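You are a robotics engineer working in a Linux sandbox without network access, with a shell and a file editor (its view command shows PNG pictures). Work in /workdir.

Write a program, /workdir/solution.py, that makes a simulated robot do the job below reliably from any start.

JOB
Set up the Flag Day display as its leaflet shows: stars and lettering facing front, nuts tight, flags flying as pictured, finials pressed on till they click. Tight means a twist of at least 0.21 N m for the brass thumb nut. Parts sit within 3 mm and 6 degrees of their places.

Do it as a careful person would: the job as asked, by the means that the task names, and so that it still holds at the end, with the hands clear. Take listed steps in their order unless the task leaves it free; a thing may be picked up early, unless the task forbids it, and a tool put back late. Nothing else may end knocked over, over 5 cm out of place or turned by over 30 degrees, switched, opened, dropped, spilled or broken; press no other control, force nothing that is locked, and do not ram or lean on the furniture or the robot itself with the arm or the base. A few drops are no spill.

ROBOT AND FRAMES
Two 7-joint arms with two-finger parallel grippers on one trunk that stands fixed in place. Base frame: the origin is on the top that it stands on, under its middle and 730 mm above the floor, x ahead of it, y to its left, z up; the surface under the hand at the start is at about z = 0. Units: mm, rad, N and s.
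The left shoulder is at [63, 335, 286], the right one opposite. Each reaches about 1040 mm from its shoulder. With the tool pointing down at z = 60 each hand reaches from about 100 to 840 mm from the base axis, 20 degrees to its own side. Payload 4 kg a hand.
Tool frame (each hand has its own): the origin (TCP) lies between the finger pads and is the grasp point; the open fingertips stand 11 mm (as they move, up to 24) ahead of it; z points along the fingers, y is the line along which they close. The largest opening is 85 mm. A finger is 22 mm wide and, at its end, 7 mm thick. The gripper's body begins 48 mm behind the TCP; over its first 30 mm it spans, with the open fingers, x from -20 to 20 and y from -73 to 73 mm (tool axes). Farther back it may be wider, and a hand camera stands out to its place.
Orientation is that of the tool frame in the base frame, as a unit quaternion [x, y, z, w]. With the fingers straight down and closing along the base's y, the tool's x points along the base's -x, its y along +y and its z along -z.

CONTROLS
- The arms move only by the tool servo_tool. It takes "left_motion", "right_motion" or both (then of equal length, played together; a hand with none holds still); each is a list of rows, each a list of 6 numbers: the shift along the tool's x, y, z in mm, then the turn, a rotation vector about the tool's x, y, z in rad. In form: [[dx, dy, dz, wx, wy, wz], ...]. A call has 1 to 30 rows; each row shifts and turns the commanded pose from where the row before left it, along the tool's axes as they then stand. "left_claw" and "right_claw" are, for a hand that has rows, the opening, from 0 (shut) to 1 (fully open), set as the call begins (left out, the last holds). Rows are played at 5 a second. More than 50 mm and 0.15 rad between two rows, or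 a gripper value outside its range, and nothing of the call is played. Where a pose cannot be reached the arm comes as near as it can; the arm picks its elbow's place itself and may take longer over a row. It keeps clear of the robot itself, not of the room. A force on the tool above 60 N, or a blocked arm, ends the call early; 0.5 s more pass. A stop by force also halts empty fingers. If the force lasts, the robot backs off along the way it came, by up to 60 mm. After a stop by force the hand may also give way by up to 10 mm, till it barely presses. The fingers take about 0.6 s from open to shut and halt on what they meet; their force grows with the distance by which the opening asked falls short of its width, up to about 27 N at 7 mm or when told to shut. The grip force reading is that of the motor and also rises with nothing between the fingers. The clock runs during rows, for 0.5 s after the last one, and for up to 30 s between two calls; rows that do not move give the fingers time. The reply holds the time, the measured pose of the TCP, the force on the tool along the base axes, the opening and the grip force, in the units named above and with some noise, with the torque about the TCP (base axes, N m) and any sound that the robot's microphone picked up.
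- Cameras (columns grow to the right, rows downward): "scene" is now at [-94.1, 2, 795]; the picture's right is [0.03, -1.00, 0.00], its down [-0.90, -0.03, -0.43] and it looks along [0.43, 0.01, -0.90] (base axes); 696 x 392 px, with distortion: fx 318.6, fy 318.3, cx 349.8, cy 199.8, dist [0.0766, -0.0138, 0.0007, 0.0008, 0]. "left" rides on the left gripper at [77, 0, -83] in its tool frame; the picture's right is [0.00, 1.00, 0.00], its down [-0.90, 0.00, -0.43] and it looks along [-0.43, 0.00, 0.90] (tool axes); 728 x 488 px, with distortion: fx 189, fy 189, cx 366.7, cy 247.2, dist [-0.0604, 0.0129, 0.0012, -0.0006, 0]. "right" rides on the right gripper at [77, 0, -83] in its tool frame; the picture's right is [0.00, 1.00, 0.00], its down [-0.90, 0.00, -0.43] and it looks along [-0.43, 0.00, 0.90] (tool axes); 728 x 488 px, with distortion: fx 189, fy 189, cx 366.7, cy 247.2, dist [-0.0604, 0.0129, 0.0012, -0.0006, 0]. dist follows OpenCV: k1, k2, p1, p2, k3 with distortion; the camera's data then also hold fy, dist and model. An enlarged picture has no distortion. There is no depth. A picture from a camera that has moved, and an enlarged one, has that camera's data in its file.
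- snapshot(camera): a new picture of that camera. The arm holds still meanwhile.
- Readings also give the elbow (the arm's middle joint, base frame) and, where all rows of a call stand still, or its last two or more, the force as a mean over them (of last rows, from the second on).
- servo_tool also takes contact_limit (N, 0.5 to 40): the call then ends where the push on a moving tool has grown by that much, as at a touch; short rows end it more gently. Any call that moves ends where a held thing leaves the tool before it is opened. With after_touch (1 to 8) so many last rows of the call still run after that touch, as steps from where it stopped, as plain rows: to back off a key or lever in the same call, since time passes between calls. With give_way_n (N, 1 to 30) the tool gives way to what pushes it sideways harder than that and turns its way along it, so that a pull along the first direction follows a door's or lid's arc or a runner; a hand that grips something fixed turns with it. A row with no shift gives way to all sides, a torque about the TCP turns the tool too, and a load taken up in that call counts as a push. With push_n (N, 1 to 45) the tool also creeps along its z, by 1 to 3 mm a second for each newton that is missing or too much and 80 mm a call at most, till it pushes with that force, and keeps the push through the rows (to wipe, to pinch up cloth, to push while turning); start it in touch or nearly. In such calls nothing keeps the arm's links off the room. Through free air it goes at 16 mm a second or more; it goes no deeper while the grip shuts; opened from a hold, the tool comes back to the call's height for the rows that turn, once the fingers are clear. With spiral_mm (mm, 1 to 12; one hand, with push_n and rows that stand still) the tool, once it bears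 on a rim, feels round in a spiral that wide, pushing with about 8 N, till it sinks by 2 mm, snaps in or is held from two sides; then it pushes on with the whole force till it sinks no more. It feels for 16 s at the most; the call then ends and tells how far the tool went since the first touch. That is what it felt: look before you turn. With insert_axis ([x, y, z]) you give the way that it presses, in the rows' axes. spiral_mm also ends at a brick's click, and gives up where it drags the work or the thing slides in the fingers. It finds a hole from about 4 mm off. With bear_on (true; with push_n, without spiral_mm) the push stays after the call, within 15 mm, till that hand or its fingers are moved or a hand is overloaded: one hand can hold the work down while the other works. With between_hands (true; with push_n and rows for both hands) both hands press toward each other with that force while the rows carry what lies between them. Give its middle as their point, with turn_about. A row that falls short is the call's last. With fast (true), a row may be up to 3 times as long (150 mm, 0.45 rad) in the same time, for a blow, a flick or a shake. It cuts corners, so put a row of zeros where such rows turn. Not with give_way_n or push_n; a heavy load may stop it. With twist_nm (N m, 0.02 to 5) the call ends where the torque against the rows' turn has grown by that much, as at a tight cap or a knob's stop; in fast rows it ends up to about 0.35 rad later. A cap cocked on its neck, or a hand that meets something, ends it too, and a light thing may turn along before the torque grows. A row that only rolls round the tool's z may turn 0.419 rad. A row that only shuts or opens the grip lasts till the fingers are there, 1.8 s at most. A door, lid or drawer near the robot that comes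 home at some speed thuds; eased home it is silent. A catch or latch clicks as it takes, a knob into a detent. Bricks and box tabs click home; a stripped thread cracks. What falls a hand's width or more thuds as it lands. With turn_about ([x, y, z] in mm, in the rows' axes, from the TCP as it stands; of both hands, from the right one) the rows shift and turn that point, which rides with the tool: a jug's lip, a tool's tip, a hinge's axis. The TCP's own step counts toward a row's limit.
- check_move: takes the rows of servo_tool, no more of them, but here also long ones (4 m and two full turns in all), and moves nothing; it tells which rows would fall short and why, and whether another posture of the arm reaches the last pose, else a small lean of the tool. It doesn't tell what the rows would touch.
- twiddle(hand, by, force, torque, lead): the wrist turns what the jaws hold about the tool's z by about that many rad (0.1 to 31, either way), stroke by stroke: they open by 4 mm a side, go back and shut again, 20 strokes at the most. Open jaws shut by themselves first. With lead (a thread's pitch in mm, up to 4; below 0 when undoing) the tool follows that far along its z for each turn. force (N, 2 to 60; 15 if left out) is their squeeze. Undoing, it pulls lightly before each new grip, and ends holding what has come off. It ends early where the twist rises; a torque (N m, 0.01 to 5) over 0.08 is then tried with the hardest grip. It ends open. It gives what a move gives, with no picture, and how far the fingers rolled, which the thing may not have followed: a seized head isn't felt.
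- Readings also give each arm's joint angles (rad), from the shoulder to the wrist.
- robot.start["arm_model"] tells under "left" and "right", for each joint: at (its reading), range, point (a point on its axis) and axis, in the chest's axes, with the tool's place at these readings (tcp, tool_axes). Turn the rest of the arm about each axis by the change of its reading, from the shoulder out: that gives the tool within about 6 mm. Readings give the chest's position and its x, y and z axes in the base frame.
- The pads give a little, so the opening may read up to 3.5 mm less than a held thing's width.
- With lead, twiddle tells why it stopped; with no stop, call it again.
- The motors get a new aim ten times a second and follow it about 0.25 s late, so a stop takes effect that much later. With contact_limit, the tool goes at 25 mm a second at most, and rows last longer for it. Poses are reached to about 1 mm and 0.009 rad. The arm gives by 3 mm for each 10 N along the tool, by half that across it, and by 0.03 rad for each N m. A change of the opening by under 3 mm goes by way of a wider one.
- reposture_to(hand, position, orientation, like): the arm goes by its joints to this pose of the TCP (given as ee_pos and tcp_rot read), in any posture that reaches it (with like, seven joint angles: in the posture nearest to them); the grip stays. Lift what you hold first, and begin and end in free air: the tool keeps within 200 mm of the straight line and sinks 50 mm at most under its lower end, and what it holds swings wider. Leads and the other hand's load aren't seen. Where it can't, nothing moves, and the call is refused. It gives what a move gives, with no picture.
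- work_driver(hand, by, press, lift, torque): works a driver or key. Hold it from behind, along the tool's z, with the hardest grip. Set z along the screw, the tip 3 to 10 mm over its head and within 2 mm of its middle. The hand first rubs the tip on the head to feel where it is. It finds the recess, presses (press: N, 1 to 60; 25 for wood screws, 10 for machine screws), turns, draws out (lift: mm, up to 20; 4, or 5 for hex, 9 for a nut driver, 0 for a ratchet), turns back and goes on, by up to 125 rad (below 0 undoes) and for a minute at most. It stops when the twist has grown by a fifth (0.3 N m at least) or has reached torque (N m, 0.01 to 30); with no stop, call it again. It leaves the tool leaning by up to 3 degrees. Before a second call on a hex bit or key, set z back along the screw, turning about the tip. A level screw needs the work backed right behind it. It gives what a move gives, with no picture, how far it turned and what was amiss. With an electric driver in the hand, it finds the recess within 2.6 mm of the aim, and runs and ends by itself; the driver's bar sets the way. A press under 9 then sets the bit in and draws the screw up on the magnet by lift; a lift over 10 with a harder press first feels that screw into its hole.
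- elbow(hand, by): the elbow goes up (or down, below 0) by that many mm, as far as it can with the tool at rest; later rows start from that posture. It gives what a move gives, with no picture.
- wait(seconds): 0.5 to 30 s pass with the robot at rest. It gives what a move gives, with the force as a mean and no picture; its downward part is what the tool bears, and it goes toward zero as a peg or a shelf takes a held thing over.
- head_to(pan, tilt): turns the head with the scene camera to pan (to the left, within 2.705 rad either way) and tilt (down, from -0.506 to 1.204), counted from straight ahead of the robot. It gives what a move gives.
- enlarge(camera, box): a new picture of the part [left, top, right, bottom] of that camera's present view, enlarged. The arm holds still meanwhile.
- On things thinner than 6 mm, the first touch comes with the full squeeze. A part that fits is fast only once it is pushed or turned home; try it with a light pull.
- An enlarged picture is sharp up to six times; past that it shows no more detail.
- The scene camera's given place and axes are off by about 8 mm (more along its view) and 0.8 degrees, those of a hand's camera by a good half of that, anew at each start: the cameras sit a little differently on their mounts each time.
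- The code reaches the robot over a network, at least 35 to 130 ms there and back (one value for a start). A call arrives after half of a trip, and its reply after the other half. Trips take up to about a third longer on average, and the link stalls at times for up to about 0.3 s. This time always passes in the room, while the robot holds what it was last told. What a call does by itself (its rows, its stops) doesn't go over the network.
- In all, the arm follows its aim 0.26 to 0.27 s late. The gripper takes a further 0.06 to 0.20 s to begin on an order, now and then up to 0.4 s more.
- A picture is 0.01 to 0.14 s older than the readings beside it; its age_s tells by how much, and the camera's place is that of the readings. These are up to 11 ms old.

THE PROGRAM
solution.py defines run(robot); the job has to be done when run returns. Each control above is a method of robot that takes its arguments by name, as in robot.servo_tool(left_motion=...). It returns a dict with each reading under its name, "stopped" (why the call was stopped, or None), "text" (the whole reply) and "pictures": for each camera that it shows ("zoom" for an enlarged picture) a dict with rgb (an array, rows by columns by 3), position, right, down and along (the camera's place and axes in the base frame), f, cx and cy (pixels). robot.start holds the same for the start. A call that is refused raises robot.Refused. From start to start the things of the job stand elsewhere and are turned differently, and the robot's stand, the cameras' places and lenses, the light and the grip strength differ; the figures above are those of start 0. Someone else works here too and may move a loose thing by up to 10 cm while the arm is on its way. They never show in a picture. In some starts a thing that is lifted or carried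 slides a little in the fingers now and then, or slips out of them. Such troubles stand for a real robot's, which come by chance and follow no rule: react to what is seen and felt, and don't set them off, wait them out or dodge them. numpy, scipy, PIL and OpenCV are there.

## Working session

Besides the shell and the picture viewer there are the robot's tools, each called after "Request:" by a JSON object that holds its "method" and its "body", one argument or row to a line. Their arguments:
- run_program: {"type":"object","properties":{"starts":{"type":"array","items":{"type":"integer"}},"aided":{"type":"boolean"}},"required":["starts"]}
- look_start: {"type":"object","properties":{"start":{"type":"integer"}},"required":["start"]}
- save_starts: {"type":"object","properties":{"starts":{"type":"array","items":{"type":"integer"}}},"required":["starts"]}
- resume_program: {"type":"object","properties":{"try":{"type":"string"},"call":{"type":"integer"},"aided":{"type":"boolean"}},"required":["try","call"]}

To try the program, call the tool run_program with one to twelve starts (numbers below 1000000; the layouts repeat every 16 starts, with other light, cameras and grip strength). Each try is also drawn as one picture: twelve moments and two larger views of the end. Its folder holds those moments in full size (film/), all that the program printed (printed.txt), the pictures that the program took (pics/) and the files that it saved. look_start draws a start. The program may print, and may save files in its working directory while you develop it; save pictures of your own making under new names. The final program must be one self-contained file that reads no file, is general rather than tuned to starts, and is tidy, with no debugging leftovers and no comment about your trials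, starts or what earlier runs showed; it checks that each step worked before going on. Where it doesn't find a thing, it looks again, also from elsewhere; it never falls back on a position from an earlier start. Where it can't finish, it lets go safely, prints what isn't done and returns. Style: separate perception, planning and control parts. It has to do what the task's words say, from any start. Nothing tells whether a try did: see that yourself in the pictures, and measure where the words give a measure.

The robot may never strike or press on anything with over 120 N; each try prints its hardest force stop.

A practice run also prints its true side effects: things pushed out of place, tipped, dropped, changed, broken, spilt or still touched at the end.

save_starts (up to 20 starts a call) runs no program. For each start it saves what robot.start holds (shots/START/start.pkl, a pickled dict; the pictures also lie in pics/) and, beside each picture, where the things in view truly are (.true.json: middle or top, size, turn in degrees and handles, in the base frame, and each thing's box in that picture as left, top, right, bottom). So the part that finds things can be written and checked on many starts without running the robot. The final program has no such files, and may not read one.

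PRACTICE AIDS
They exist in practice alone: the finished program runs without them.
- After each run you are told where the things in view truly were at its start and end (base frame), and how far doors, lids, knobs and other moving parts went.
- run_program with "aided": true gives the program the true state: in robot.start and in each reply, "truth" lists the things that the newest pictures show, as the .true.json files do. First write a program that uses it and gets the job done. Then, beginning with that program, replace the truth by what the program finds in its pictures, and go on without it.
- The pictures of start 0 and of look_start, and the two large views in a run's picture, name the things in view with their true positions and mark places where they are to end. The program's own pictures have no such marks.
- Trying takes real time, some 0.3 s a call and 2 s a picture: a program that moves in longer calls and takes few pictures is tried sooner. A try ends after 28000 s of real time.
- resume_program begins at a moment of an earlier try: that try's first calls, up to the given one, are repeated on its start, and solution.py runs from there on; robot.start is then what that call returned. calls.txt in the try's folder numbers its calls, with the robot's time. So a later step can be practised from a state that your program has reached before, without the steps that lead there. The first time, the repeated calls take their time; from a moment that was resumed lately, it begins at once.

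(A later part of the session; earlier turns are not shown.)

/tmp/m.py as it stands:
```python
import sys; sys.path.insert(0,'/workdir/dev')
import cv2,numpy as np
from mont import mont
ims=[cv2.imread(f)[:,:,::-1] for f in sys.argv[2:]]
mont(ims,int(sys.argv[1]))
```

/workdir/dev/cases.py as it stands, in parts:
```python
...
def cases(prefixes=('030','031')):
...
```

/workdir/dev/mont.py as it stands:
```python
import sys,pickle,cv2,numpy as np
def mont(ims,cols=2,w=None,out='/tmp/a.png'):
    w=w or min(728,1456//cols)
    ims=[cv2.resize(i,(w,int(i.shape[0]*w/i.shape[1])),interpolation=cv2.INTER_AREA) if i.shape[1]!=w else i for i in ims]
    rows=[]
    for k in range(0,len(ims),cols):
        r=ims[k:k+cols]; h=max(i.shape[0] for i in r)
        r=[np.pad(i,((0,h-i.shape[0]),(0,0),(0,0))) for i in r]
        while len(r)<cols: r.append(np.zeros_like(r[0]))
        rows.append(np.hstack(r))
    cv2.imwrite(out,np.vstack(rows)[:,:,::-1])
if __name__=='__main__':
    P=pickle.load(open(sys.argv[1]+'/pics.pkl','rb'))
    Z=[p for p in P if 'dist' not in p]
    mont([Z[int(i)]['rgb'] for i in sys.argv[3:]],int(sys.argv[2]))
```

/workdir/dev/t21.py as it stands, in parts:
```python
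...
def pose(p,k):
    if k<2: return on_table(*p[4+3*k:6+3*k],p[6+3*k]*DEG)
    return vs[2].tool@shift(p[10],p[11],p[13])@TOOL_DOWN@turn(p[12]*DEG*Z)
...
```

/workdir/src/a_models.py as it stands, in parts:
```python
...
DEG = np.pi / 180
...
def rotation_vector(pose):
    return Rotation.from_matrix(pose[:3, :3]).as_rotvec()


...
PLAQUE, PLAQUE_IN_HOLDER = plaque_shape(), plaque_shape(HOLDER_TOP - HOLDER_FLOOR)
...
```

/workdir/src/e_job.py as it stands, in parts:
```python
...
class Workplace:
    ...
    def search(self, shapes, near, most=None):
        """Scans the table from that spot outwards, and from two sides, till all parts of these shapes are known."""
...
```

```bash
cd /workdir/runs; show(){ sed -n "/^$2 /,/^$3 /p" 035_start$1/log.txt | grep -v "enlar\|checkp" | sed 's/ mr \[[^]]*\]//; s/ sd \[[^]]*\]//' | cut -c1-170; }; show 105 372 393; echo; show 106 535 555; echo;  show 107 400 419
```

```text
372 servo  3r[3.62 0.0 -13.52] r t871 p[190.1 2.9 42.8] F[-0.3 -0.5 -0.1] w15.4 g43 
373 servo  3r[14.89 -0.7 -58.04] r t872 p[189.6 3.4 102.9] F[-0.5 0.1 -0.5] w15.4 g42 
374 repos  r t880 p[376.0 62.4 318.2] F[0.6 0.2 0.1] w15.4 g43 dq0.01 
375 servo  3r[5.95 -12.69 58.34] r t881 p[375.6 62.7 258.2] F[0.1 1.4 0.4] w15.4 g43 
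* in hand <4.41 -0.57 -2.92 | -0.47 -11.62 0.04> fit[sup 0.77/0.53 n 72 v [ 1.92 -0.48 -2.7 ]] @o056
* base [-0.84, -1.04, -0.01] fit[sup 0.83/0.71 n 35 v [0.11 0.28 0.  ]] @o057
378 servo {lim: 4.0} 5r[-6.9 2.08 13.62] r t883 p[375.4 54.2 245.6] F[0.0 -0.6 -0.2] w15.4 g42 
379 servo {lim: 3.0} 15r[-3.81 -0.07 7.6] r t886 p[375.8 52.0 240.2] F[-0.6 0.0 1.8] w15.4 g42  row 14 (right) TOUCH
* enter [0.0, 0.0] <-0.88 -0.33 7.53 | 0.04 -0.00 -0.14>
380 servo {lim: 3.0} 9r[-1.93 0.14 2.42] r t888 p[376.2 51.1 240.5] F[0.6 0.0 0.0] w15.4 g43  row 8 (right) TOUCH
* enter [0.64, 0.17] <-0.30 0.51 7.45 | 0.04 -0.00 -0.14>
381 servo  3r[8.08 -0.03 -16.09] r t890 p[376.2 58.2 256.9] F[-0.4 -0.1 -0.1] w15.4 g43 
* in hand <-3.38 0.56 -7.70 | 0.32 13.22 0.14> fit[sup 0.76/0.62 n 84 v [1.11 0.4  0.12]] @o058
* base [-0.09, 0.09, -0.0] fit[sup 0.00/0.00 n 0 v [0. 0. 0.]] @o059
384 servo {lim: 4.0} 3r[2.5 -2.08 7.18] r t894 p[376.7 60.6 249.0] F[-0.3 0.2 -0.3] w15.4 g43 
385 servo {lim: 3.0} 13r[-1.97 -0.02 8.27] r t897 p[376.3 57.0 242.2] F[0.1 1.6 -0.3] w15.4 g43 
* enter [0.0, 0.0] <0.78 0.06 4.48 | -0.05 0.13 -0.25>
386 servo {lim: 11.0} 14r[-2.69 0.0 9.64] r t900 p[376.6 55.6 238.9] F[-0.6 4.2 8.8] w15.4 g43 
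* pressed 11.00 <-0.30 0.37 0.95 | 0.09 0.85 -0.27>
387 servo {lim: 7.0} 6r[-0.81 -0.01 3.4] r t902 p[377.0 55.5 238.9] F[0.2 5.6 12.8] w15.4 g42 
* pressed 7.00 <-0.30 0.78 0.90 | 0.16 0.62 0.01>
388 servo {claw: 0.25} 2r0 r t904 p[377.0 55.6 239.0] F[0.3 -0.1 0.1] w20.8 g0  heard=thud thud
389 servo  6r[7.96 0.07 -41.28] r t906 p[376.1 66.9 269.1] F[-0.5 0.6 0.3] w20.8 g0 
390 servo {claw: 0.05} 2r0 r t907 p[376.0 67.0 269.0] F[-0.8 -1.1 -0.2] w3.9 g0 
391 servo {lim: 16.0} 29r[-6.02 -0.08 25.29] r t913 p[375.5 57.1 245.4] F[-0.5 -0.4 0.0] w3.9 g0 
392 servo  4r[6.02 0.08 -25.29] r t914 p[375.6 67.4 268.4] F[-0.9 1.3 -0.5] w3.9 g0 
393 servo {lim: 26.0} 29r[-6.02 -0.08 25.29] r t921 p[376.4 57.2 245.5] F[0.1 -0.1 -0.5] w3.9 g0 

* base [-3.01, -2.8, -0.06] fit[sup 0.60/0.58 n 28 v [-0.12 -0.1   0.  ]] @o095
536 servo  2r[-3.6 7.82 -28.41] r t1231 p[364.6 66.9 289.4] F[0.2 0.1 -0.4] w15.6 g43 
537 repos  r t1235 p[356.0 -81.2 317.1] F[0.5 0.3 0.4] w15.6 g44 dq0.07 
539 repos  r t1245 p[356.4 28.6 316.7] F[0.5 -0.4 -0.7] w15.6 g44 dq0.03 
* display <0.02 -0.17 0.00 | 0.00 0.00 -0.06> fit[sup 0.93/0.88 n 199 v [-0.17 -0.03  0.  ]] @o096
541 repos  r t1254 p[363.4 67.6 290.5] F[1.0 0.5 -1.0] w15.6 g43 dq0.02 
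542 servo  2r[-3.11 -6.74 29.07] r t1255 p[363.9 67.9 260.1] F[0.7 0.2 0.1] w15.6 g44 
* in hand <-3.60 0.51 -3.69 | -0.12 12.99 0.11> fit[sup 0.81/0.76 n 91 v [2.46 0.53 3.74]] @o097
* base [-0.09, 0.09, -0.0] fit[sup 0.00/0.00 n 0 v [0. 0. 0.]] @o098
545 servo {lim: 4.0} 4r[-0.45 -0.71 12.33] r t1259 p[365.7 67.2 248.7] F[-0.1 0.2 -0.5] w15.6 g44 
546 servo {lim: 3.0} 15r[-2.02 -0.09 8.26] r t1262 p[364.7 63.0 241.4] F[-0.6 -0.5 0.3] w15.6 g44 
* enter [0.0, 0.0] <0.56 0.01 4.95 | 0.07 0.06 -0.06>
547 servo {lim: 11.0} 14r[-2.65 -0.1 9.65] r t1266 p[364.7 62.1 239.2] F[-0.1 3.9 9.2] w15.6 g44 
* pressed 11.00 <-0.19 -0.06 2.62 | 0.04 0.72 -0.12>
548 servo {lim: 7.0} 6r[-0.83 -0.04 3.4] r t1268 p[365.6 62.6 238.9] F[-0.1 7.2 14.7] w15.6 g44 
* pressed 7.00 <-1.43 0.48 2.58 | 0.15 1.17 -0.20>
549 servo {claw: 0.25} 2r0 r t1270 p[365.5 62.8 239.0] F[0.2 0.1 -0.8] w21.1 g0  heard=thud
550 servo  6r[8.39 0.73 -42.33] r t1272 p[363.7 73.5 269.7] F[-0.1 0.5 0.6] w21.1 g0 
551 servo {claw: 0.05} 2r0 r t1273 p[363.7 73.4 269.5] F[0.6 -0.1 -0.2] w4.0 g0 
552 servo {lim: 16.0} 29r[-6.18 -0.26 25.25] r t1279 p[365.2 63.5 244.9] F[-0.8 0.3 -0.6] w4.0 g0 
553 servo  4r[6.18 0.26 -25.25] r t1281 p[364.6 73.6 270.3] F[-0.6 -0.8 -0.5] w4.0 g0 
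554 servo {lim: 26.0} 29r[-6.18 -0.26 25.25] r t1287 p[365.4 63.7 246.1] F[-0.4 -0.1 0.6] w4.0 g0 
* setback while seating: the finial of the left blue flag does not click
* SETBACK the finial of the left blue flag does not click
555 servo {claw: 0.25} 2r0 r t1288 p[365.2 63.9 245.1] F[-0.5 -1.0 -0.3] w21.1 g0 

* base [-0.09, 0.09, -0.0] fit[sup 0.00/0.00 n 0 v [0. 0. 0.]] @o057
401 servo  3r[2.8 -6.14 -29.57] l t932 p[303.8 -149.3 294.8] F[-0.9 0.0 -0.5] w15.6 g38 
402 repos  l t940 p[317.3 -110.5 317.1] F[-0.1 -0.1 0.5] w15.6 g38 dq0.04 
404 repos  l t950 p[317.3 -0.2 317.1] F[0.0 -0.6 -0.3] w15.6 g38 dq0.05 
* display <0.12 -0.00 0.00 | 0.00 0.00 -0.01> fit[sup 0.98/0.94 n 209 v [-0.34  0.82  0.  ]] @o058
406 repos  l t954 p[303.2 -149.8 294.5] F[0.0 1.1 -0.3] w15.6 g37 dq0.03 
407 servo  2r[-2.25 5.76 29.35] l t955 p[303.2 -150.3 264.6] F[-0.6 0.2 -0.3] w15.6 g38 
* in hand <-0.02 -0.05 0.00 | -0.01 0.25 0.00> fit[sup 0.77/0.69 n 64 v [ 0.07 -0.04 -0.  ]] @o059
* base [7.92, 2.36, -0.24] fit[sup 0.29/0.00 n 7 v [-0.11  0.04  0.  ]] @o060
410 servo {lim: 4.0} 5r[-7.27 0.11 15.33] l t957 p[303.7 -142.7 249.5] F[0.0 0.0 -0.1] w15.6 g38 
411 servo {lim: 3.0} 14r[-3.68 0.03 7.66] l t961 p[304.3 -140.0 242.4] F[0.6 -0.1 -0.3] w15.6 g38 
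* enter [0.0, 0.0] <-0.26 -0.66 5.52 | 0.02 -0.10 0.20>
412 servo {lim: 11.0} 14r[-4.22 -0.29 9.07] l t964 p[304.0 -139.8 240.4] F[-0.1 -4.9 9.2] w15.6 g37 
* pressed 11.00 <-1.04 0.25 3.73 | 0.08 0.73 0.26>
413 servo {lim: 7.0} 6r[-1.52 0.01 3.15] l t966 p[303.7 -140.3 239.9] F[0.0 -6.7 13.7] w15.6 g38 
* pressed 7.00 <-1.72 0.82 3.54 | 0.04 1.15 0.15>
414 servo {claw: 0.25} 2r0 l t968 p[304.0 -140.0 240.0] F[-0.1 -0.2 0.0] w21.5 g0  heard=thud
415 servo  6r[16.26 1.17 -39.75] l t970 p[301.4 -150.7 270.0] F[0.2 0.4 -0.2] w21.5 g0 
416 servo {claw: 0.05} 2r0 l t971 p[301.4 -150.7 269.9] F[0.6 -0.5 0.2] w4.1 g0 
417 servo {lim: 16.0} 29r[-11.26 0.09 23.43] l t977 p[301.7 -140.1 246.2] F[0.0 -0.6 -0.2] w4.1 g0 
418 servo  4r[11.26 -0.09 -23.43] l t979 p[302.4 -151.2 270.3] F[0.0 -1.1 0.1] w4.1 g0 
419 servo {lim: 26.0} 29r[-11.26 0.09 23.43] l t985 p[301.9 -140.5 248.2] F[1.0 0.0 0.8] w4.1 g0 
```

```bash
cd /workdir/runs; grep -h "plan finial of the left blue" 035_start10[567]/log.txt | head -12; python3 /tmp/m.py 4 035_start105/o05[6789].jpg 035_start106/o09[4578].jpg 035_start107/o05[6790].jpg
```

```text
* plan finial of the left blue flag right 0.15 <6.30 0.00 28.85 | 180.00 -15.00 180.00>
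* plan finial of the left blue flag right 1.73 <-23.22 0.00 26.58 | 180.00 45.00 180.00>
* plan finial of the left blue flag right 1.72 <-23.22 0.00 26.58 | 180.00 45.00 180.00>
* plan finial of the left blue flag left 1.25 <17.22 0.00 26.58 | 180.00 -45.00 180.00>
* plan finial of the left blue flag left 0.92 <23.22 0.00 26.58 | 180.00 -45.00 180.00>
* plan finial of the left blue flag left 0.92 <23.22 0.00 26.58 | 180.00 -45.00 180.00>
* plan finial of the left blue flag left 1.65 <-23.22 0.00 26.58 | 180.00 45.00 180.00>
* plan finial of the left blue flag right 1.01 <23.22 0.00 26.58 | 180.00 -45.00 180.00>
* plan finial of the left blue flag right 0.08 <6.30 0.00 28.85 | 180.00 -15.00 180.00>
* plan finial of the left blue flag right 0.18 <6.30 0.00 28.85 | 180.00 -15.00 180.00>
* plan finial of the left blue flag right 1.32 <23.22 0.00 26.58 | 180.00 -45.00 180.00>
* plan finial of the left blue flag left 0.24 <6.30 0.00 28.85 | 180.00 -15.00 180.00>
```

View /tmp/a.png

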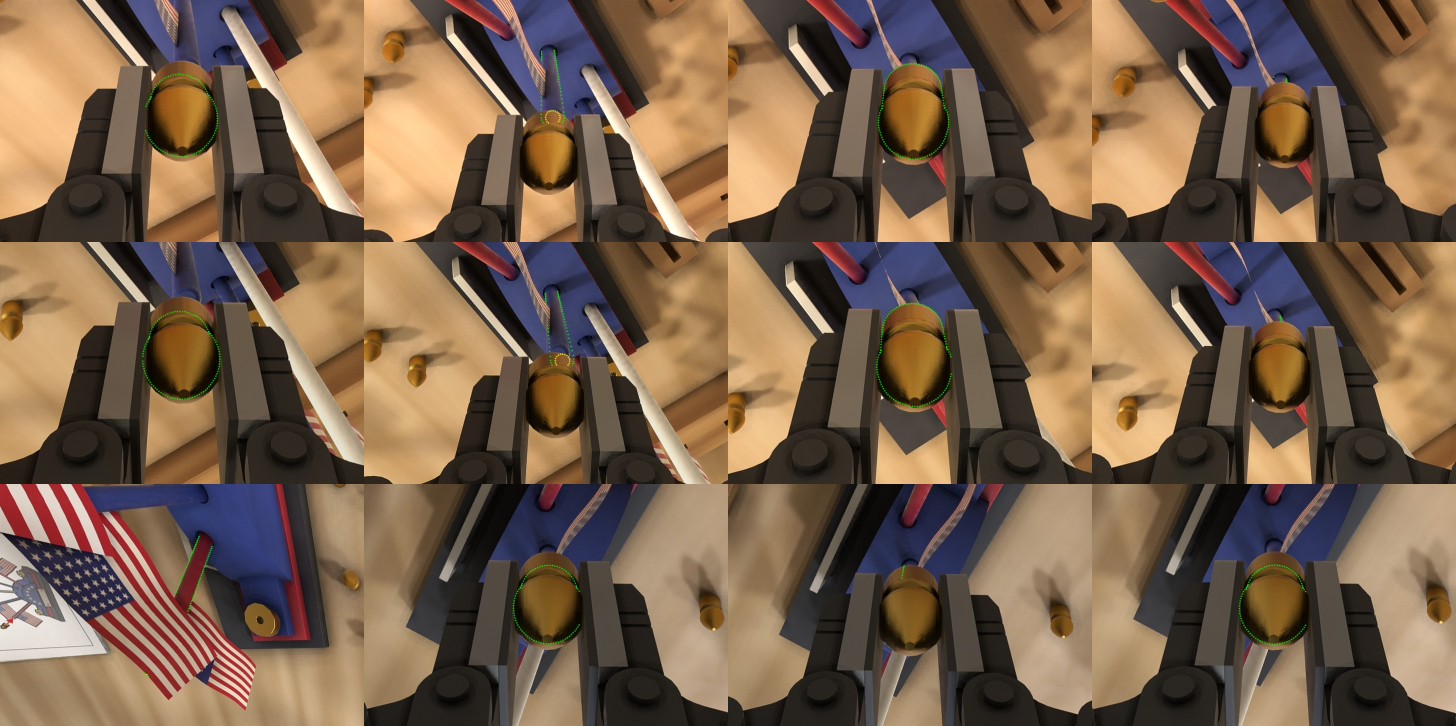

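```bash
cd /workdir/runs; show(){ sed -n "/^$2 /,/^$3 /p" 035_start$1/log.txt | grep -v "enlar\|checkp\|servo" | sed 's/ mr \[[^]]*\]//; s/ sd \[[^]]*\]//' | cut -c1-150; }; show 106 368 515; echo; show 103 430 470
```

```text
* home <0.75 -0.76 -0.09 | -0.22 -0.28 0.10>
* flag fit[sup 0.94/0.25 n 102 v [-0.26 -0.21  0.  ]] <-0.16 0.08 0.00 | 1.08 -0.41 2.00> 0.97 @o055
* plan finial of the left red flag right 0.56 <15.17 0.00 28.59 | 180.00 -30.00 180.00>
374 repos  r t879 p[244.6 -130.0 216.2] F[0.1 -0.6 0.8] w28.5 g0 dq0.02 
* pick finial of the left red flag <244.67 -172.33 0.00 | 0.00 0.00 90.00> fit[sup 1.00/1.00 n 77 v [ 0.46 -1.15  0.  ]] @o056
381 repos  r t897 p[340.4 132.0 301.4] F[0.3 -0.4 1.0] w15.8 g44 dq0.01 
* in hand <-0.04 0.06 0.08 | -0.08 0.54 0.00> fit[sup 0.87/0.71 n 97 v [0.1  0.08 0.01]] @o057
* base [-0.09, 0.09, -0.0] fit[sup 0.00/0.00 n 0 v [0. 0. 0.]] @o058
386 repos  r t905 p[356.7 -81.3 346.8] F[0.2 0.9 0.6] w15.8 g44 dq0.04 
389 repos  r t917 p[356.7 29.0 316.9] F[0.5 -0.4 -0.2] w15.8 g44 dq0.04 
* display <0.15 -0.00 0.00 | 0.00 0.00 -0.07> fit[sup 0.93/0.86 n 200 v [ 0.   -0.15  0.  ]] @o059
REFUSED reposture_to {'hand': 'right', 'position': [340.5432147368972, 132.32265099859382, 230.8479484971596], 'like': [1.2754709816808878, 0.79423928
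* in hand <-0.16 0.06 0.06 | 0.16 0.44 0.00> fit[sup 0.88/0.79 n 102 v [-0.05  0.02  0.  ]] @o060
* base [-0.09, 0.09, -0.0] fit[sup 0.00/0.00 n 0 v [0. 0. 0.]] @o061
* enter [0.0, 0.0] <0.44 -0.85 10.22 | -0.13 0.18 0.11>
* enter [-0.22, 0.62] <-0.18 0.89 10.19 | -0.13 0.18 0.11>
* in hand <0.01 0.03 0.00 | 0.09 0.00 0.00> fit[sup 0.83/0.68 n 95 v [0.01 0.01 0.  ]] @o062
* base [-0.09, 0.09, -0.0] fit[sup 0.00/0.00 n 0 v [0. 0. 0.]] @o063
* enter [0.0, 0.0] <0.50 0.18 10.20 | -0.04 0.18 0.12>
* enter [-0.65, -0.29] <-0.72 0.15 10.14 | -0.04 0.18 0.12>
* in hand <-0.08 0.07 0.03 | 0.21 0.20 0.00> fit[sup 0.86/0.73 n 97 v [-0.03  0.02  0.01]] @o064
* base [-0.09, 0.09, -0.0] fit[sup 0.00/0.00 n 0 v [0. 0. 0.]] @o065
* enter [0.0, 0.0] <0.68 0.22 10.33 | -0.04 0.20 -0.07>
* enter [-0.74, -0.11] <-0.20 0.77 10.32 | -0.04 0.20 -0.07>
* enter [-0.61, -0.77] <-0.09 -0.62 10.21 | -0.04 0.20 -0.07>
* setback while seating: the finial of the left red flag does not go in
414 repos  r t958 p[340.5 133.1 230.6] F[-0.1 0.2 0.2] w15.8 g44 dq0.00 
* in hand <0.06 -0.02 -0.02 | -0.00 -0.16 0.00> fit[sup 0.87/0.72 n 98 v [ 0.02 -0.02  0.  ]] @o066
* base [-0.09, 0.09, -0.0] fit[sup 0.00/0.00 n 0 v [0. 0. 0.]] @o067
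419 repos  r t966 p[356.9 -81.2 346.5] F[-0.4 0.6 0.8] w15.8 g44 dq0.03 
422 repos  r t978 p[356.8 29.1 316.7] F[1.4 -0.2 -1.2] w15.8 g44 dq0.05 
* display <0.00 0.05 -0.00 | 0.00 0.00 -0.02> fit[sup 0.94/0.89 n 199 v [-0.13 -0.55  0.  ]] @o068
REFUSED reposture_to {'hand': 'right', 'position': [340.65066151555175, 132.36185905006283, 230.882652557138], 'like': [1.2709928425342722, 0.79911813
* in hand <0.05 -0.00 -0.01 | -0.01 -0.09 0.00> fit[sup 0.86/0.72 n 99 v [ 0.03 -0.    0.  ]] @o069
* base [-0.09, 0.09, -0.0] fit[sup 0.00/0.00 n 0 v [0. 0. 0.]] @o070
* enter [0.0, 0.0] <0.36 -0.27 10.36 | -0.06 0.12 -0.04>
* enter [-0.58, 0.33] <-0.03 0.05 10.28 | -0.06 0.12 -0.04>
* in hand <-0.07 0.05 0.03 | 0.10 0.20 0.00> fit[sup 0.85/0.68 n 95 v [-0.01  0.02  0.  ]] @o071
* base [-0.09, 0.09, -0.0] fit[sup 0.00/0.00 n 0 v [0. 0. 0.]] @o072
* enter [0.0, 0.0] <0.66 -0.84 10.26 | 0.05 0.32 -0.04>
* enter [-0.33, 0.62] <-0.54 0.81 10.27 | -0.03 0.21 -0.02>
* in hand <-0.06 -0.00 0.02 | 0.03 0.16 0.00> fit[sup 0.84/0.72 n 93 v [-0.02 -0.01  0.  ]] @o073
* base [-0.09, 0.09, -0.0] fit[sup 0.00/0.00 n 0 v [0. 0. 0.]] @o074
* enter [0.0, 0.0] <-0.59 0.36 10.47 | 0.03 0.47 -0.07>
* enter [0.49, -0.38] <0.81 -0.13 10.47 | 0.03 0.47 -0.07>
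* enter [-0.11, -0.8] <0.66 -0.65 10.47 | -0.09 0.43 0.02>
* setback while seating: the finial of the left red flag does not go in
447 repos  r t1022 p[357.1 -81.1 317.2] F[-0.8 0.4 -0.7] w15.8 g44 dq0.05 
449 repos  r t1033 p[356.1 29.0 316.7] F[-0.2 0.2 -0.5] w15.8 g44 dq0.02 
* display <-0.13 0.04 0.00 | 0.00 0.00 -0.09> fit[sup 0.94/0.88 n 200 v [0.04 0.13 0.  ]] @o075
REFUSED reposture_to {'hand': 'right', 'position': [340.71547426235327, 132.4026640259728, 230.88205736500026], 'like': [1.269282081835736, 0.80256538
* in hand <0.21 0.01 -0.08 | -0.01 -0.61 0.01> fit[sup 0.83/0.64 n 96 v [0.05 0.01 0.  ]] @o076
* base [-0.09, 0.09, -0.0] fit[sup 0.00/0.00 n 0 v [0. 0. 0.]] @o077
457 repos  r t1050 p[356.5 -80.9 316.7] F[0.4 1.3 0.8] w15.8 g44 dq0.08 
459 repos  r t1060 p[356.5 28.8 316.8] F[0.1 -0.7 0.9] w15.8 g44 dq0.04 
* display <-0.07 -0.06 0.00 | 0.00 0.00 -0.06> fit[sup 0.94/0.88 n 201 v [-0.06  0.07  0.  ]] @o078
REFUSED reposture_to {'hand': 'right', 'position': [340.6349002085195, 132.28700244102723, 230.86417826573074], 'like': [1.2711922726401925, 0.7936583
* in hand <-0.06 0.01 0.04 | 0.03 0.26 0.00> fit[sup 0.83/0.60 n 96 v [0.01 0.   0.  ]] @o079
* base [-0.09, 0.09, -0.0] fit[sup 0.00/0.00 n 0 v [0. 0. 0.]] @o080
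* enter [0.0, 0.0] <0.65 -0.78 10.45 | 0.08 -0.13 0.00>
* enter [-0.52, 0.59] <-0.35 0.20 10.08 | 0.08 -0.13 0.00>
* in hand <-0.03 -0.00 0.02 | 0.00 0.10 0.00> fit[sup 0.83/0.76 n 96 v [-0.01 -0.    0.  ]] @o081
* base [-0.09, 0.09, -0.0] fit[sup 0.00/0.00 n 0 v [0. 0. 0.]] @o082
* enter [0.0, 0.0] <0.60 -0.26 10.10 | 0.08 -0.03 0.01>
* enter [-0.7, 0.33] <-0.24 0.34 10.45 | 0.11 0.22 -0.02>
* in hand <0.06 0.02 -0.02 | 0.04 -0.17 0.00> fit[sup 0.84/0.60 n 98 v [0.02 0.01 0.  ]] @o083
* base [-0.09, 0.09, -0.0] fit[sup 0.00/0.00 n 0 v [0. 0. 0.]] @o084
* enter [0.0, 0.0] <-0.49 -0.35 10.02 | 0.14 0.05 -0.02>
* enter [0.65, 0.38] <0.15 0.52 10.21 | 0.14 0.05 -0.02>
* enter [0.93, -0.33] <1.44 -0.47 10.36 | 0.14 0.05 -0.02>
* setback while seating: the finial of the left red flag does not go in
484 repos  r t1101 p[340.6 132.5 231.3] F[0.4 0.1 0.5] w15.8 g44 dq0.01 
* in hand <-0.03 0.01 0.01 | 0.05 0.10 0.00> fit[sup 0.85/0.68 n 99 v [-0. -0.  0.]] @o085
* base [-0.09, 0.09, -0.0] fit[sup 0.00/0.00 n 0 v [0. 0. 0.]] @o086
489 repos  r t1108 p[357.2 -81.1 347.0] F[0.4 0.0 -0.1] w15.8 g44 dq0.04 
492 repos  r t1120 p[356.5 28.5 317.2] F[0.1 0.1 0.4] w15.8 g44 dq0.03 
* display <0.04 0.08 -0.00 | 0.00 0.00 -0.03> fit[sup 0.93/0.88 n 200 v [-0.81  0.27  0.  ]] @o087
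REFUSED reposture_to {'hand': 'right', 'position': [340.71016497259563, 132.35042121946054, 230.85358871087294], 'like': [1.2695641236066442, 0.797282
* in hand <-0.04 0.03 0.02 | 0.09 0.15 0.00> fit[sup 0.86/0.72 n 97 v [-0.    0.01  0.  ]] @o088
* base [-0.09, 0.09, -0.0] fit[sup 0.00/0.00 n 0 v [0. 0. 0.]] @o089
* enter [0.0, 0.0] <1.13 -0.29 4.48 | 0.05 0.39 0.04>
* pressed 11.00 <0.27 -0.32 0.72 | -0.02 1.07 -0.01>
* pressed 7.00 <-0.23 0.11 -0.46 | 0.04 0.92 0.00>
* plan finial of the right red flag right 0.12 <-0.00 0.00 27.35 | 180.00 0.00 180.00>
507 repos  r t1165 p[222.3 43.0 142.1] F[-0.4 -0.1 0.1] w27.9 g0 dq0.04 
* pick finial of the right red flag <222.37 43.05 0.00 | 0.00 0.00 -120.00> fit[sup 0.85/0.71 n 77 v [-0.97 -0.84  0.  ]] @o090
514 repos  r t1180 p[356.7 -191.1 221.6] F[0.3 -0.9 0.8] w15.5 g43 dq0.00 

* pick finial of the right blue flag <287.72 -208.26 0.00 | 0.00 0.00 75.00> fit[sup 0.97/0.95 n 74 v [-0.32  0.73  0.  ]] @o064
436 repos  r t993 p[332.7 -466.6 358.2] F[0.2 0.6 0.1] w15.7 g26 dq0.13 
* in hand <4.63 0.32 -1.31 | 0.70 -10.58 -0.06> fit[sup 0.83/0.79 n 88 v [ 2.2   0.16 -1.05]] @o065
* base [-0.53, -0.47, -0.0] fit[sup 0.60/0.55 n 18 v [0.12 0.   0.  ]] @o066
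441 repos  r t1001 p[343.1 -424.4 316.6] F[-0.7 -0.1 -0.8] w15.7 g26 dq0.16 
443 repos  r t1012 p[343.7 -313.5 316.8] F[0.0 -0.8 0.4] w15.7 g26 dq0.11 
* display <-0.10 0.09 0.00 | 0.00 0.00 0.11> fit[sup 0.85/0.69 n 179 v [ 0.42 -0.61  0.  ]] @o067
445 repos  r t1022 p[330.5 -469.9 316.2] F[-0.3 -0.8 0.0] w15.7 g26 dq0.15 
* in hand <0.24 0.06 -0.01 | 0.28 -0.51 0.00> fit[sup 0.80/0.71 n 84 v [ 0.11 -0.01 -0.  ]] @o068
* base [-0.82, 1.49, -0.01] fit[sup 0.70/0.69 n 16 v [ 0.13 -0.27  0.  ]] @o069
* enter [0.0, 0.0] <-0.59 -0.22 9.47 | 0.11 0.39 -0.07>
* enter [0.69, 0.31] <0.28 0.31 9.57 | 0.11 0.39 -0.07>
* in hand <-0.01 0.03 -0.00 | 0.11 -0.06 0.00> fit[sup 0.81/0.67 n 84 v [-0.02 -0.   -0.  ]] @o070
* base [-0.89, 1.76, -0.01] fit[sup 0.53/0.50 n 10 v [ 0.05 -0.28  0.  ]] @o071
* enter [0.0, 0.0] <-0.17 -0.15 9.37 | -0.10 0.14 0.13>
* enter [0.48, 0.47] <1.26 0.80 9.40 | -0.10 0.14 0.13>
* in hand <0.01 0.01 -0.00 | 0.06 0.01 -0.01> fit[sup 0.86/0.73 n 90 v [ 0.01 -0.01 -0.  ]] @o072
* base [-2.57, 6.49, -0.17] fit[sup 0.36/0.17 n 9 v [ 0.05 -0.04  0.  ]] @o073
* enter [0.0, 0.0] <0.45 0.08 9.62 | 0.07 0.15 0.11>
* enter [-0.63, -0.04] <-0.02 -0.20 9.59 | -0.16 0.04 0.13>
* enter [-0.95, 0.43] <-1.28 -0.23 9.31 | -0.04 0.15 0.13>
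* setback while seating: the finial of the right blue flag does not go in
* in hand <0.04 0.01 -0.00 | 0.02 -0.12 -0.00> fit[sup 0.83/0.77 n 87 v [0.01 0.01 0.  ]] @o074
* base [-1.99, 3.3, -0.05] fit[sup 0.50/0.36 n 10 v [ 0.06 -0.99  0.  ]] @o075
470 repos  r t1054 p[343.7 -424.2 317.1] F[0.0 -1.0 -0.2] w15.7 g26 dq0.14 
```

```bash
cd /workdir/runs; python3 - <<'EOF'
import glob,re
for d in sorted(glob.glob('03[0-5]_*')):
    L=open(d+'/log.txt').read().split('\n'); out=[]
    for i,l in enumerate(L):
        if l.startswith('* pressed 11'):
            def d1(k):
                F=[float(x) for x in re.search(r'F\[(.*?)\]',L[k-1])[1].split()]
                return '%.0fN z%s%s%s'%(sum(f*f for f in F)**.5,L[k].split()[5],'T' if 'TOUCH' in L[k-1] else '','*' if 'snap' in L[k-1] or 'click' in L[k-1] else '')
            s=d1(i)
            if i+2<len(L) and L[i+2].startswith('* pressed 7'):
                s+='>'+d1(i+2)
                if '*' not in s: s+=' POINT'+('*' if any('snap' in x for x in L[i+3:i+10]) else '')
            out.append(s); g=re.search(r' g(\d+)',L[i-1])[1]
    if out: print(d,'g'+g,' | '.join(out))
EOF
```

```text
030_start1 g43 8N z-0.92* | 1N z-1.40T* | 7N z-0.15>13N z-1.12* | 0N z-0.88T* | 2N z-0.19T*
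030_start5 g30 2N z-0.76T* | 9N z-0.40* | 1N z-1.85T* | 9N z0.25>14N z-0.76*
032_start10 g28 9N z-1.11* | 1N z0.11T* | 8N z-0.60* | 2N z-0.21T* | 8N z0.23>2N z-0.48T*
032_start12 g28 8N z-0.94* | 8N z-0.30* | 8N z0.21>11N z-0.67* | 2N z-0.42T* | 9N z-0.47*
032_start8 g37 9N z-0.44>13N z-1.31* | 0N z0.12T* | 9N z-0.68* | 1N z-0.30T* | 9N z-0.61*
032_start9 g27 7N z-0.42* | 1N z-0.83T* | 9N z0.34>13N z-0.60* | 1N z-0.29T* | 10N z0.34>14N z-0.76*
034_start7 g44 2N z-0.19T* | 10N z-0.47* | 2N z-0.51T* | 2N z6.99T>3N z6.69T POINT | 7N z0.52>12N z-0.58*
035_start102 g30 1N z0.08T* | 8N z-1.22* | 10N z-1.16* | 8N z1.08>13N z0.27* | 1N z-0.35T*
035_start103 g26 3N z-0.57T* | 7N z-2.85>2N z-3.79T POINT* | 8N z-0.82*
035_start105 g43 9N z-0.23>12N z-1.49* | 1N z0.13T* | 10N z0.95>14N z0.90 POINT | 0N z-5.85>1N z-9.36 POINT | 1N z0.07T* | 9N z-0.68* | 3N z3.45T>2N z3.51T POINT
035_start106 g43 8N z0.72>12N z-0.46* | 2N z-0.56T* | 10N z2.62>16N z2.58 POINT | 9N z-0.59* | 2N z-0.18T* | 1N z-0.35T*
035_start107 g38 3N z-0.69T* | 10N z3.73>15N z3.54 POINT | 8N z0.58>11N z-0.06* | 10N z-1.35* | 11N z-0.38*
035_start108 g24 9N z-1.00* | 6N z0.61>9N z-0.39* | 9N z-0.83* | 8N z-0.37* | 9N z-0.28*
035_start109 g23 9N z-1.05* | 9N z-0.40* | 9N z-0.67* | 2N z0.87T* | 6N z0.61>10N z-0.58*
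035_start112 g43 0N z-0.21T* | 7N z0.45>13N z-0.76* | 1N z-0.55T* | 1N z-0.11T* | 9N z-0.64*
```

```bash
cd /workdir/dev; cat > t45.py <<'EOF'
from cases import *
cs=[c for c in cases(('030','031','032','034','035')) if c.kind=='in hand' and c.k==0]
from collections import Counter
print(Counter(c.step.shape.name for c in cs))
for c in cs:
    if c.step.shape is PLAQUE: continue
    pv=rotation_vector(c.pose)
    if np.linalg.norm(c.pose[:3,3])>2 or np.linalg.norm(pv)>2.5*DEG:
        print(c.name[:26].ljust(26),c.pose[:3,3].round(1),(pv/DEG).round(1),c.sup,'tilt %.0f'%(np.arccos(-c.grip[2,2])/DEG*np.sign(-c.grip[0,2]*np.sign(c.grip[0,0])*-1)))
EOF
python3 t45.py
```

```text
Counter({'finial': 83, 'nut': 56, 'blue flag': 42, 'red flag': 37, 'plaque': 34, 'arch': 32, 'plinth': 28, 'white flag': 22})Traceback (most recent call last):
  File "/workdir/dev/t45.py", line 7, in <module>
    pv=rotation_vector(c.pose)
  File "src", line 57, in rotation_vector
TypeError: 'NoneType' object is not subscriptable
```

```bash
cd /workdir/dev; sed -i 's/if c.step.shape is PLAQUE: continue/if c.step.shape is PLAQUE or c.pose is None: continue/' t45.py; python3 t45.py
```

```text
Counter({'finial': 83, 'nut': 56, 'blue flag': 42, 'red flag': 37, 'plaque': 34, 'arch': 32, 'plinth': 28, 'white flag': 22})
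32/10:77 left nut          [1.6 0.3 0. ] [-0.1 -0.7 -8.8] 0.94 tilt -0
32/8:129 left nut          [-0.1 -0.2 -0. ] [ 0.3 -0.2  8.7] 0.94 tilt -0
32/8:264 white flag        [2.1 0.4 0. ] [ 0.2 -0.9  0. ] 1.0 tilt -0
32/8:346 left red flag     [ 2.4 -1.8  0.1] [-0.4 -0.9  0.2] 0.86 tilt -33
32/9:76 left nut           [-0.5  0.4  0. ] [-0.2 -0.4  7.1] 0.95 tilt -0
34/13:36 plinth            [-2.2  0.1  0.2] [-0.1 -0.4 -0.2] 1.0 tilt -15
34/13:74 left nut          [-0.5  0.5  0. ] [ 0.3 -0.7  7.4] 0.93 tilt -0
34/14:315 right red flag   [-0.4 -2.8 -0. ] [-1.1  0.1 -0. ] 1.0 tilt 11
34/7:94 left nut           [ 1.8  0.3 -0. ] [0.3 0.4 8.9] 0.91 tilt -0
34/7:150 right nut         [ 1.4  0.3 -0.1] [-0.1  0.9  9.1] 0.87 tilt -0
34/7:464 F left red flag   [ 4.4  0.8 -0.9] [  0.2 -10.3  -0. ] 0.86 tilt 15
35/101:81 left nut         [-0.3  0.2  0. ] [-0.1 -0.4  8.8] 0.95 tilt -0
35/101:135 right nut       [-0.3  0.3 -0. ] [ 0.4  1.2 -6.9] 0.87 tilt -0
35/102:126 right nut       [ 2.7  0.3 -1.9] [ 0.2 -5.3  0.6] 0.85 tilt -0
35/102:394 left red flag   [0.3 2.  0. ] [ 0.6 -0.4  0.5] 0.99 tilt -44
35/103:131 left nut        [-0.2  0.  -0. ] [0.1 0.2 8.7] 0.97 tilt -0
35/103:193 right nut       [-0.2  0.1 -0. ] [ 0.1  1.4 -7.9] 0.93 tilt -0
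35/103:310 white flag      [2.  0.2 0. ] [ 0.1 -0.8  0. ] 1.0 tilt -0
35/103:438 F right blue fl [ 4.6  0.3 -1.3] [  0.7 -10.6   0. ] 0.83 tilt 15
35/103:577 F right blue fl [ 5.   0.4 -2. ] [  0.2 -12.    0. ] 0.82 tilt 15
35/104:87 left nut         [ 1.6 -0.   0. ] [ 0.  -0.7  9. ] 0.95 tilt -0
35/104:293 white flag      [-0.8 -2.4  0. ] [-0.9  0.3  0. ] 0.66 tilt -0
35/105:376 F left blue fla [ 4.4 -0.6 -2.9] [ -0.5 -11.6  -0. ] 0.77 tilt 15
35/105:423 F left blue fla [ 6.1 -0.  -1.9] [ 0.1  4.3 -0. ] 0.78 tilt -45
35/105:541 F left blue fla [-1.1 -0.2  0.5] [0.3 2.7 0. ] 0.94 tilt 45
35/105:709 F left blue fla [-0.4 -1.1  2.1] [-1.2  0.7 -0. ] 0.73 tilt -45
35/105:760 F left blue fla [ 1.4 -0.1 -3.3] [-1.3 30.   0.4] 0.77 tilt 15
35/106:534 F left blue fla [ 4.2 -0.3 -2.7] [ -0.4 -11.7  -0. ] 0.77 tilt 15
35/106:572 F left blue fla [-1.4  0.1  1.1] [0.2 5.  0. ] 0.93 tilt 45
35/107:104 arch            [ 0.4 -0.4 -5. ] [0.1 0.1 0.1] 0.99 tilt 0
35/107:395 F left blue fla [ 6.2  0.9 -6.4] [ -0.  -12.2  -0. ] 0.77 tilt 15
35/108:294 white flag      [2.  0.6 0. ] [ 0.2 -0.9  0. ] 1.0 tilt -0
35/108:336 left blue flag  [3.  0.4 0. ] [ 0.1 -0.8  0. ] 0.93 tilt -11
35/109:210 white flag      [ 2.4 -0.1  0. ] [-0.1 -1.  -0. ] 1.0 tilt -0
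35/109:393 F left red flag [-0.6 -2.5 -0. ] [ 0.2 -2.6  0. ] 0.88 tilt -0
35/109:421 F white flag    [-0.4 -2.3 -0.1] [-0.2 -2.2  0. ] 0.89 tilt 15
35/110:60 arch             [ 0.  -0.2 -3.4] [-0.1 -0.2 -0.1] 0.96 tilt 0
35/110:284 left red flag   [-9.6 13.3  0.6] [ 5.4  4.1 -0.2] 0.96 tilt -22
```

```bash
cd /workdir/runs; show(){ sed -n "/^$2 /,/^$3 /p" 035_start$1/log.txt | grep -v "enlar\|checkp" | sed 's/ mr \[[^]]*\]//; s/ sd \[[^]]*\]//' | cut -c1-170; }; show 104 284 346
```

```text
284 repos  r t602 p[403.0 -234.7 275.6] F[-0.1 0.2 0.6] w21.9 g0 dq0.02 
285 servo  2r[-1.02 0.0 29.98] r t604 p[403.6 -234.4 245.4] F[0.3 0.0 0.7] w21.9 g0 
* pick white flag <401.07 -226.34 10.06 | 0.00 2.00 -74.50> fit[sup 1.00/1.00 n 119 v [-0.06  0.    0.  ]] @o036
287 servo {lim: 6.0} 13r[-0.83 -0.15 55.0] r t607 p[402.6 -233.1 190.1] F[-0.7 -0.1 -0.3] w21.9 g0 
288 servo {claw: 0.0} 3r0 r t609 p[402.7 -233.6 190.0] F[0.2 -0.6 -0.5] w8.1 g30 
289 servo  6r[0.0 0.0 -40.0] r t610 p[403.4 -235.0 230.5] F[0.0 0.0 -0.2] w8.1 g31 
290 servo  3r[0.74 0.01 -30.24] r t612 p[403.1 -235.3 260.7] F[0.3 0.2 0.3] w8.1 g30 
291 repos  r t615 p[364.0 -45.2 323.7] F[-0.4 -0.3 0.0] w8.1 g31 dq0.07 
292 servo  2r[0.02 -0.01 30.0] r t616 p[365.2 -45.5 294.8] F[0.0 0.0 0.6] w8.1 g31 
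* in hand <-0.75 -2.44 0.02 | -0.90 0.28 0.00> fit[sup 0.66/0.20 n 109 v [0.05 0.13 0.  ]] @o037
* base [1.08, 0.2, 0.0] fit[sup 0.97/0.67 n 171 v [1.06 0.24 0.  ]] @o038
295 servo {lim: 4.0} 5r[-0.93 -0.29 17.0] r t618 p[364.0 -45.6 277.0] F[0.3 -0.1 -0.6] w8.1 g31 
296 servo {lim: 3.0} 18r[0.06 -0.18 11.5] r t623 p[363.8 -45.6 264.4] F[0.6 -0.1 0.3] w8.1 g31 
* enter [0.0, 0.0] <-0.78 0.41 20.52 | 0.23 0.12 0.07>
297 servo {lim: 6.0} 9r[0.48 -0.09 18.5] r t625 p[364.6 -45.8 246.1] F[0.5 0.2 0.1] w8.1 g31 
298 servo {lim: 4.0} 11r[0.04 -0.13 8.0] r t628 p[364.8 -45.5 237.9] F[-0.5 1.0 1.0] w8.1 g31 
* home <-0.49 1.20 -5.98 | 0.23 0.12 0.07>
299 servo {lim: 6.0} 9r[0.03 -0.09 5.98] r t630 p[365.0 -45.4 232.7] F[0.9 0.3 -0.4] w8.1 g31 
* home <-0.59 1.40 -11.18 | 0.23 0.12 0.07>
* setback while seating: the white flag does not come home
300 servo {lim: 10.0} 14r[-0.3 0.96 -61.18] r t634 p[364.6 -44.8 294.7] F[-0.1 0.2 -0.6] w8.1 g30 
301 servo  2r[1.08 -0.2 0.19] r t635 p[364.6 -43.7 293.9] F[0.2 1.0 1.3] w8.1 g30 
* in hand <-1.97 0.44 -0.00 | 0.09 0.19 -0.00> fit[sup 0.72/0.00 n 120 v [-1.43  0.18 -0.  ]] @o039
* base [0.55, -0.0, 0.0] fit[sup 0.94/0.83 n 164 v [0.53 0.02 0.  ]] @o040
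304 servo {lim: 4.0} 5r[-1.83 -0.41 17.0] r t637 p[365.5 -45.6 277.4] F[0.2 -0.3 -0.3] w8.1 g31 
305 servo {lim: 3.0} 19r[0.09 -0.16 11.5] r t641 p[364.4 -46.2 264.7] F[-0.7 0.3 -0.2] w8.1 g31 
* enter [0.0, 0.0] <-1.23 1.44 20.82 | 0.32 0.31 0.09>
306 servo {lim: 6.0} 9r[0.77 0.46 18.5] r t644 p[366.3 -46.0 246.8] F[-0.2 0.3 0.5] w8.1 g31 
307 servo {lim: 4.0} 12r[0.07 -0.11 8.0] r t647 p[365.9 -45.3 238.6] F[-0.7 0.5 -0.4] w8.1 g31 
* home <0.01 1.71 -5.30 | 0.16 -0.18 0.08>
308 servo {lim: 6.0} 8r[0.04 -0.08 5.3] r t649 p[366.1 -45.1 233.8] F[-0.5 0.1 -0.8] w8.1 g31 
* home <-0.19 1.91 -10.10 | 0.16 -0.18 0.08>
* setback while seating: the white flag does not come home
309 servo {lim: 10.0} 14r[-0.49 0.85 -60.09] r t652 p[366.2 -44.3 293.3] F[0.5 -0.1 -0.4] w8.1 g30 
310 servo  2r[1.29 1.93 -29.59] r t654 p[368.1 -43.3 322.9] F[-0.7 -1.0 0.1] w8.1 g30 
311 repos  r t655 p[337.3 -99.0 316.9] F[0.7 0.4 0.0] w8.1 g31 dq0.05 
313 repos  r t666 p[337.7 11.0 316.9] F[1.1 -0.4 -0.1] w8.1 g31 dq0.02 
* display <0.30 0.06 0.00 | 0.00 0.00 -0.08> fit[sup 0.92/0.80 n 263 v [ 0.05 -0.3   0.  ]] @o041
315 repos  r t677 p[364.9 -44.7 323.6] F[-0.8 -0.3 0.1] w8.1 g31 dq0.05 
316 servo  2r[0.26 -0.43 30.0] r t678 p[365.0 -45.0 292.3] F[0.7 1.4 0.3] w8.1 g31 
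* in hand <-1.32 0.75 0.01 | 0.01 0.36 0.00> fit[sup 0.66/0.00 n 111 v [-0.31  0.72 -0.  ]] @o042
* base [1.03, 0.05, 0.0] fit[sup 0.94/0.71 n 168 v [1.01 0.09 0.  ]] @o043
319 servo {lim: 4.0} 5r[-1.06 -0.9 17.01] r t680 p[365.1 -46.6 275.9] F[0.0 0.4 -0.1] w8.1 g31 
320 servo {lim: 3.0} 17r[0.17 -0.16 11.5] r t684 p[364.2 -46.5 264.9] F[-0.2 -0.3 -0.5] w8.1 g31 
* enter [0.0, 0.0] <0.17 -0.05 21.01 | -0.07 -0.07 -0.11>
321 servo {lim: 6.0} 9r[0.18 -0.28 18.5] r t686 p[364.4 -47.7 245.9] F[-0.3 -0.5 0.2] w8.1 g31 
322 servo {lim: 4.0} 11r[0.12 -0.11 8.0] r t689 p[365.1 -46.9 237.5] F[0.5 -0.3 0.2] w8.1 g30 
* home <0.23 0.62 -6.39 | -0.15 0.01 -0.11>
323 servo {lim: 6.0} 9r[0.09 -0.09 6.39] r t692 p[364.9 -47.4 231.3] F[0.0 0.4 -0.8] w8.1 g31 
* home <0.22 0.93 -12.59 | 0.01 0.18 -0.11>
* setback while seating: the white flag does not come home
324 servo {lim: 10.0} 14r[-0.9 0.87 -62.58] r t695 p[365.2 -47.9 294.9] F[-0.4 0.6 0.2] w8.1 g31 
325 servo  2r[1.05 -0.07 1.18] r t696 p[364.2 -46.5 292.7] F[0.1 0.0 -0.6] w8.1 g31 
* in hand <1.04 -0.18 -0.01 | -0.05 -0.40 -0.01> fit[sup 0.72/0.20 n 120 v [-0.11 -0.04 -0.  ]] @o044
* base [0.66, -0.01, 0.0] fit[sup 0.95/0.80 n 167 v [0.64 0.02 0.  ]] @o045
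328 servo {lim: 4.0} 5r[-0.68 -0.22 17.01] r t698 p[364.5 -47.6 275.4] F[-0.9 -0.5 0.2] w8.1 g30 
329 servo {lim: 3.0} 16r[0.08 -0.17 11.5] r t702 p[365.1 -48.1 264.2] F[-0.1 0.3 -0.6] w8.1 g31 
* enter [0.0, 0.0] <1.83 0.50 20.30 | -0.20 -0.06 -0.10>
330 servo {lim: 6.0} 9r[-0.78 -0.03 18.51] r t705 p[365.9 -48.2 244.6] F[-0.1 -0.7 -0.8] w8.1 g31 
331 servo {lim: 4.0} 11r[0.06 -0.12 8.0] r t707 p[365.7 -48.6 238.4] F[-0.2 -0.2 1.0] w8.1 g31 
* home <1.41 0.85 -5.50 | -0.20 -0.06 -0.10>
332 servo {lim: 6.0} 8r[0.04 -0.08 5.49] r t710 p[365.9 -49.4 232.1] F[0.7 -0.5 -0.1] w8.1 g31 
* home <2.21 1.05 -11.80 | -0.20 -0.06 -0.10>
* setback while seating: the white flag does not come home
333 servo {lim: 10.0} 14r[-0.45 0.92 -61.79] r t713 p[365.7 -48.3 294.7] F[0.1 0.3 -0.4] w8.1 g31 
* SETBACK the white flag cannot be seated
334 servo  2r[-1.14 1.92 -29.47] r t714 p[366.5 -49.9 323.5] F[0.4 -1.0 -0.3] w8.1 g31 
335 repos  r t718 p[404.9 -237.1 266.0] F[-0.2 -0.6 0.2] w8.1 g31 dq0.05 
336 servo  2r[-1.05 0.0 29.98] r t719 p[404.7 -236.0 237.3] F[-0.8 -0.1 -0.2] w8.1 g30 
* in hand <-0.25 0.32 0.00 | -0.01 0.04 -0.00> fit[sup 0.66/0.20 n 111 v [-0.15  0.36 -0.  ]] @o046
338 servo {lim: 4.0} 5r[-0.01 -0.61 17.0] r t721 p[404.4 -235.9 219.2] F[-0.5 0.5 0.4] w8.1 g31 
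339 servo {lim: 3.0} 16r[0.08 -0.14 9.5] r t724 p[403.6 -236.1 209.9] F[-0.2 -0.2 -1.0] w8.1 g31 
* enter [0.0, 0.0] <-0.71 0.06 20.00 | 0.04 0.17 0.15>
340 servo {lim: 4.0} 20r[0.57 -0.38 27.49] r t728 p[403.6 -235.6 188.8] F[-0.8 -0.2 -0.1] w8.1 g31  row 18 (right) TOUCH
341 servo {claw: 0.15} 2r0 r t730 p[403.6 -235.7 188.7] F[-0.5 -0.7 -0.1] w13.6 g0 
342 servo  6r[-0.44 0.83 -54.99] r t732 p[405.8 -237.5 245.0] F[0.4 0.2 -0.7] w13.6 g0 
* plan white flag right 0.07 <-0.00 0.00 180.35 | 180.00 0.00 180.00>
343 servo {claw: 0.26} 2r0 r t734 p[405.7 -237.5 244.6] F[-0.7 1.0 0.0] w22.4 g0 
344 servo  2r[1.94 0.43 -1.32] r t734 p[404.9 -235.9 246.5] F[0.0 -0.1 -0.7] w22.4 g0 
* pick white flag <398.36 -226.42 10.11 | -0.85 2.48 -74.63> fit[sup 0.18/0.00 n 21 v [-0.24  0.31  0.  ]] @o047
* SETBACK the part for the white flag is not where it was
346 servo {claw: 0.32} 2r0 r t736 p[404.9 -235.8 246.4] F[-0.3 0.2 0.0] w27.3 g0 
```

```bash
cd /workdir/runs; python3 /tmp/m.py 3 035_start104/o03[6789].jpg 035_start104/o04[67].jpg
```

```text
(no output)
```

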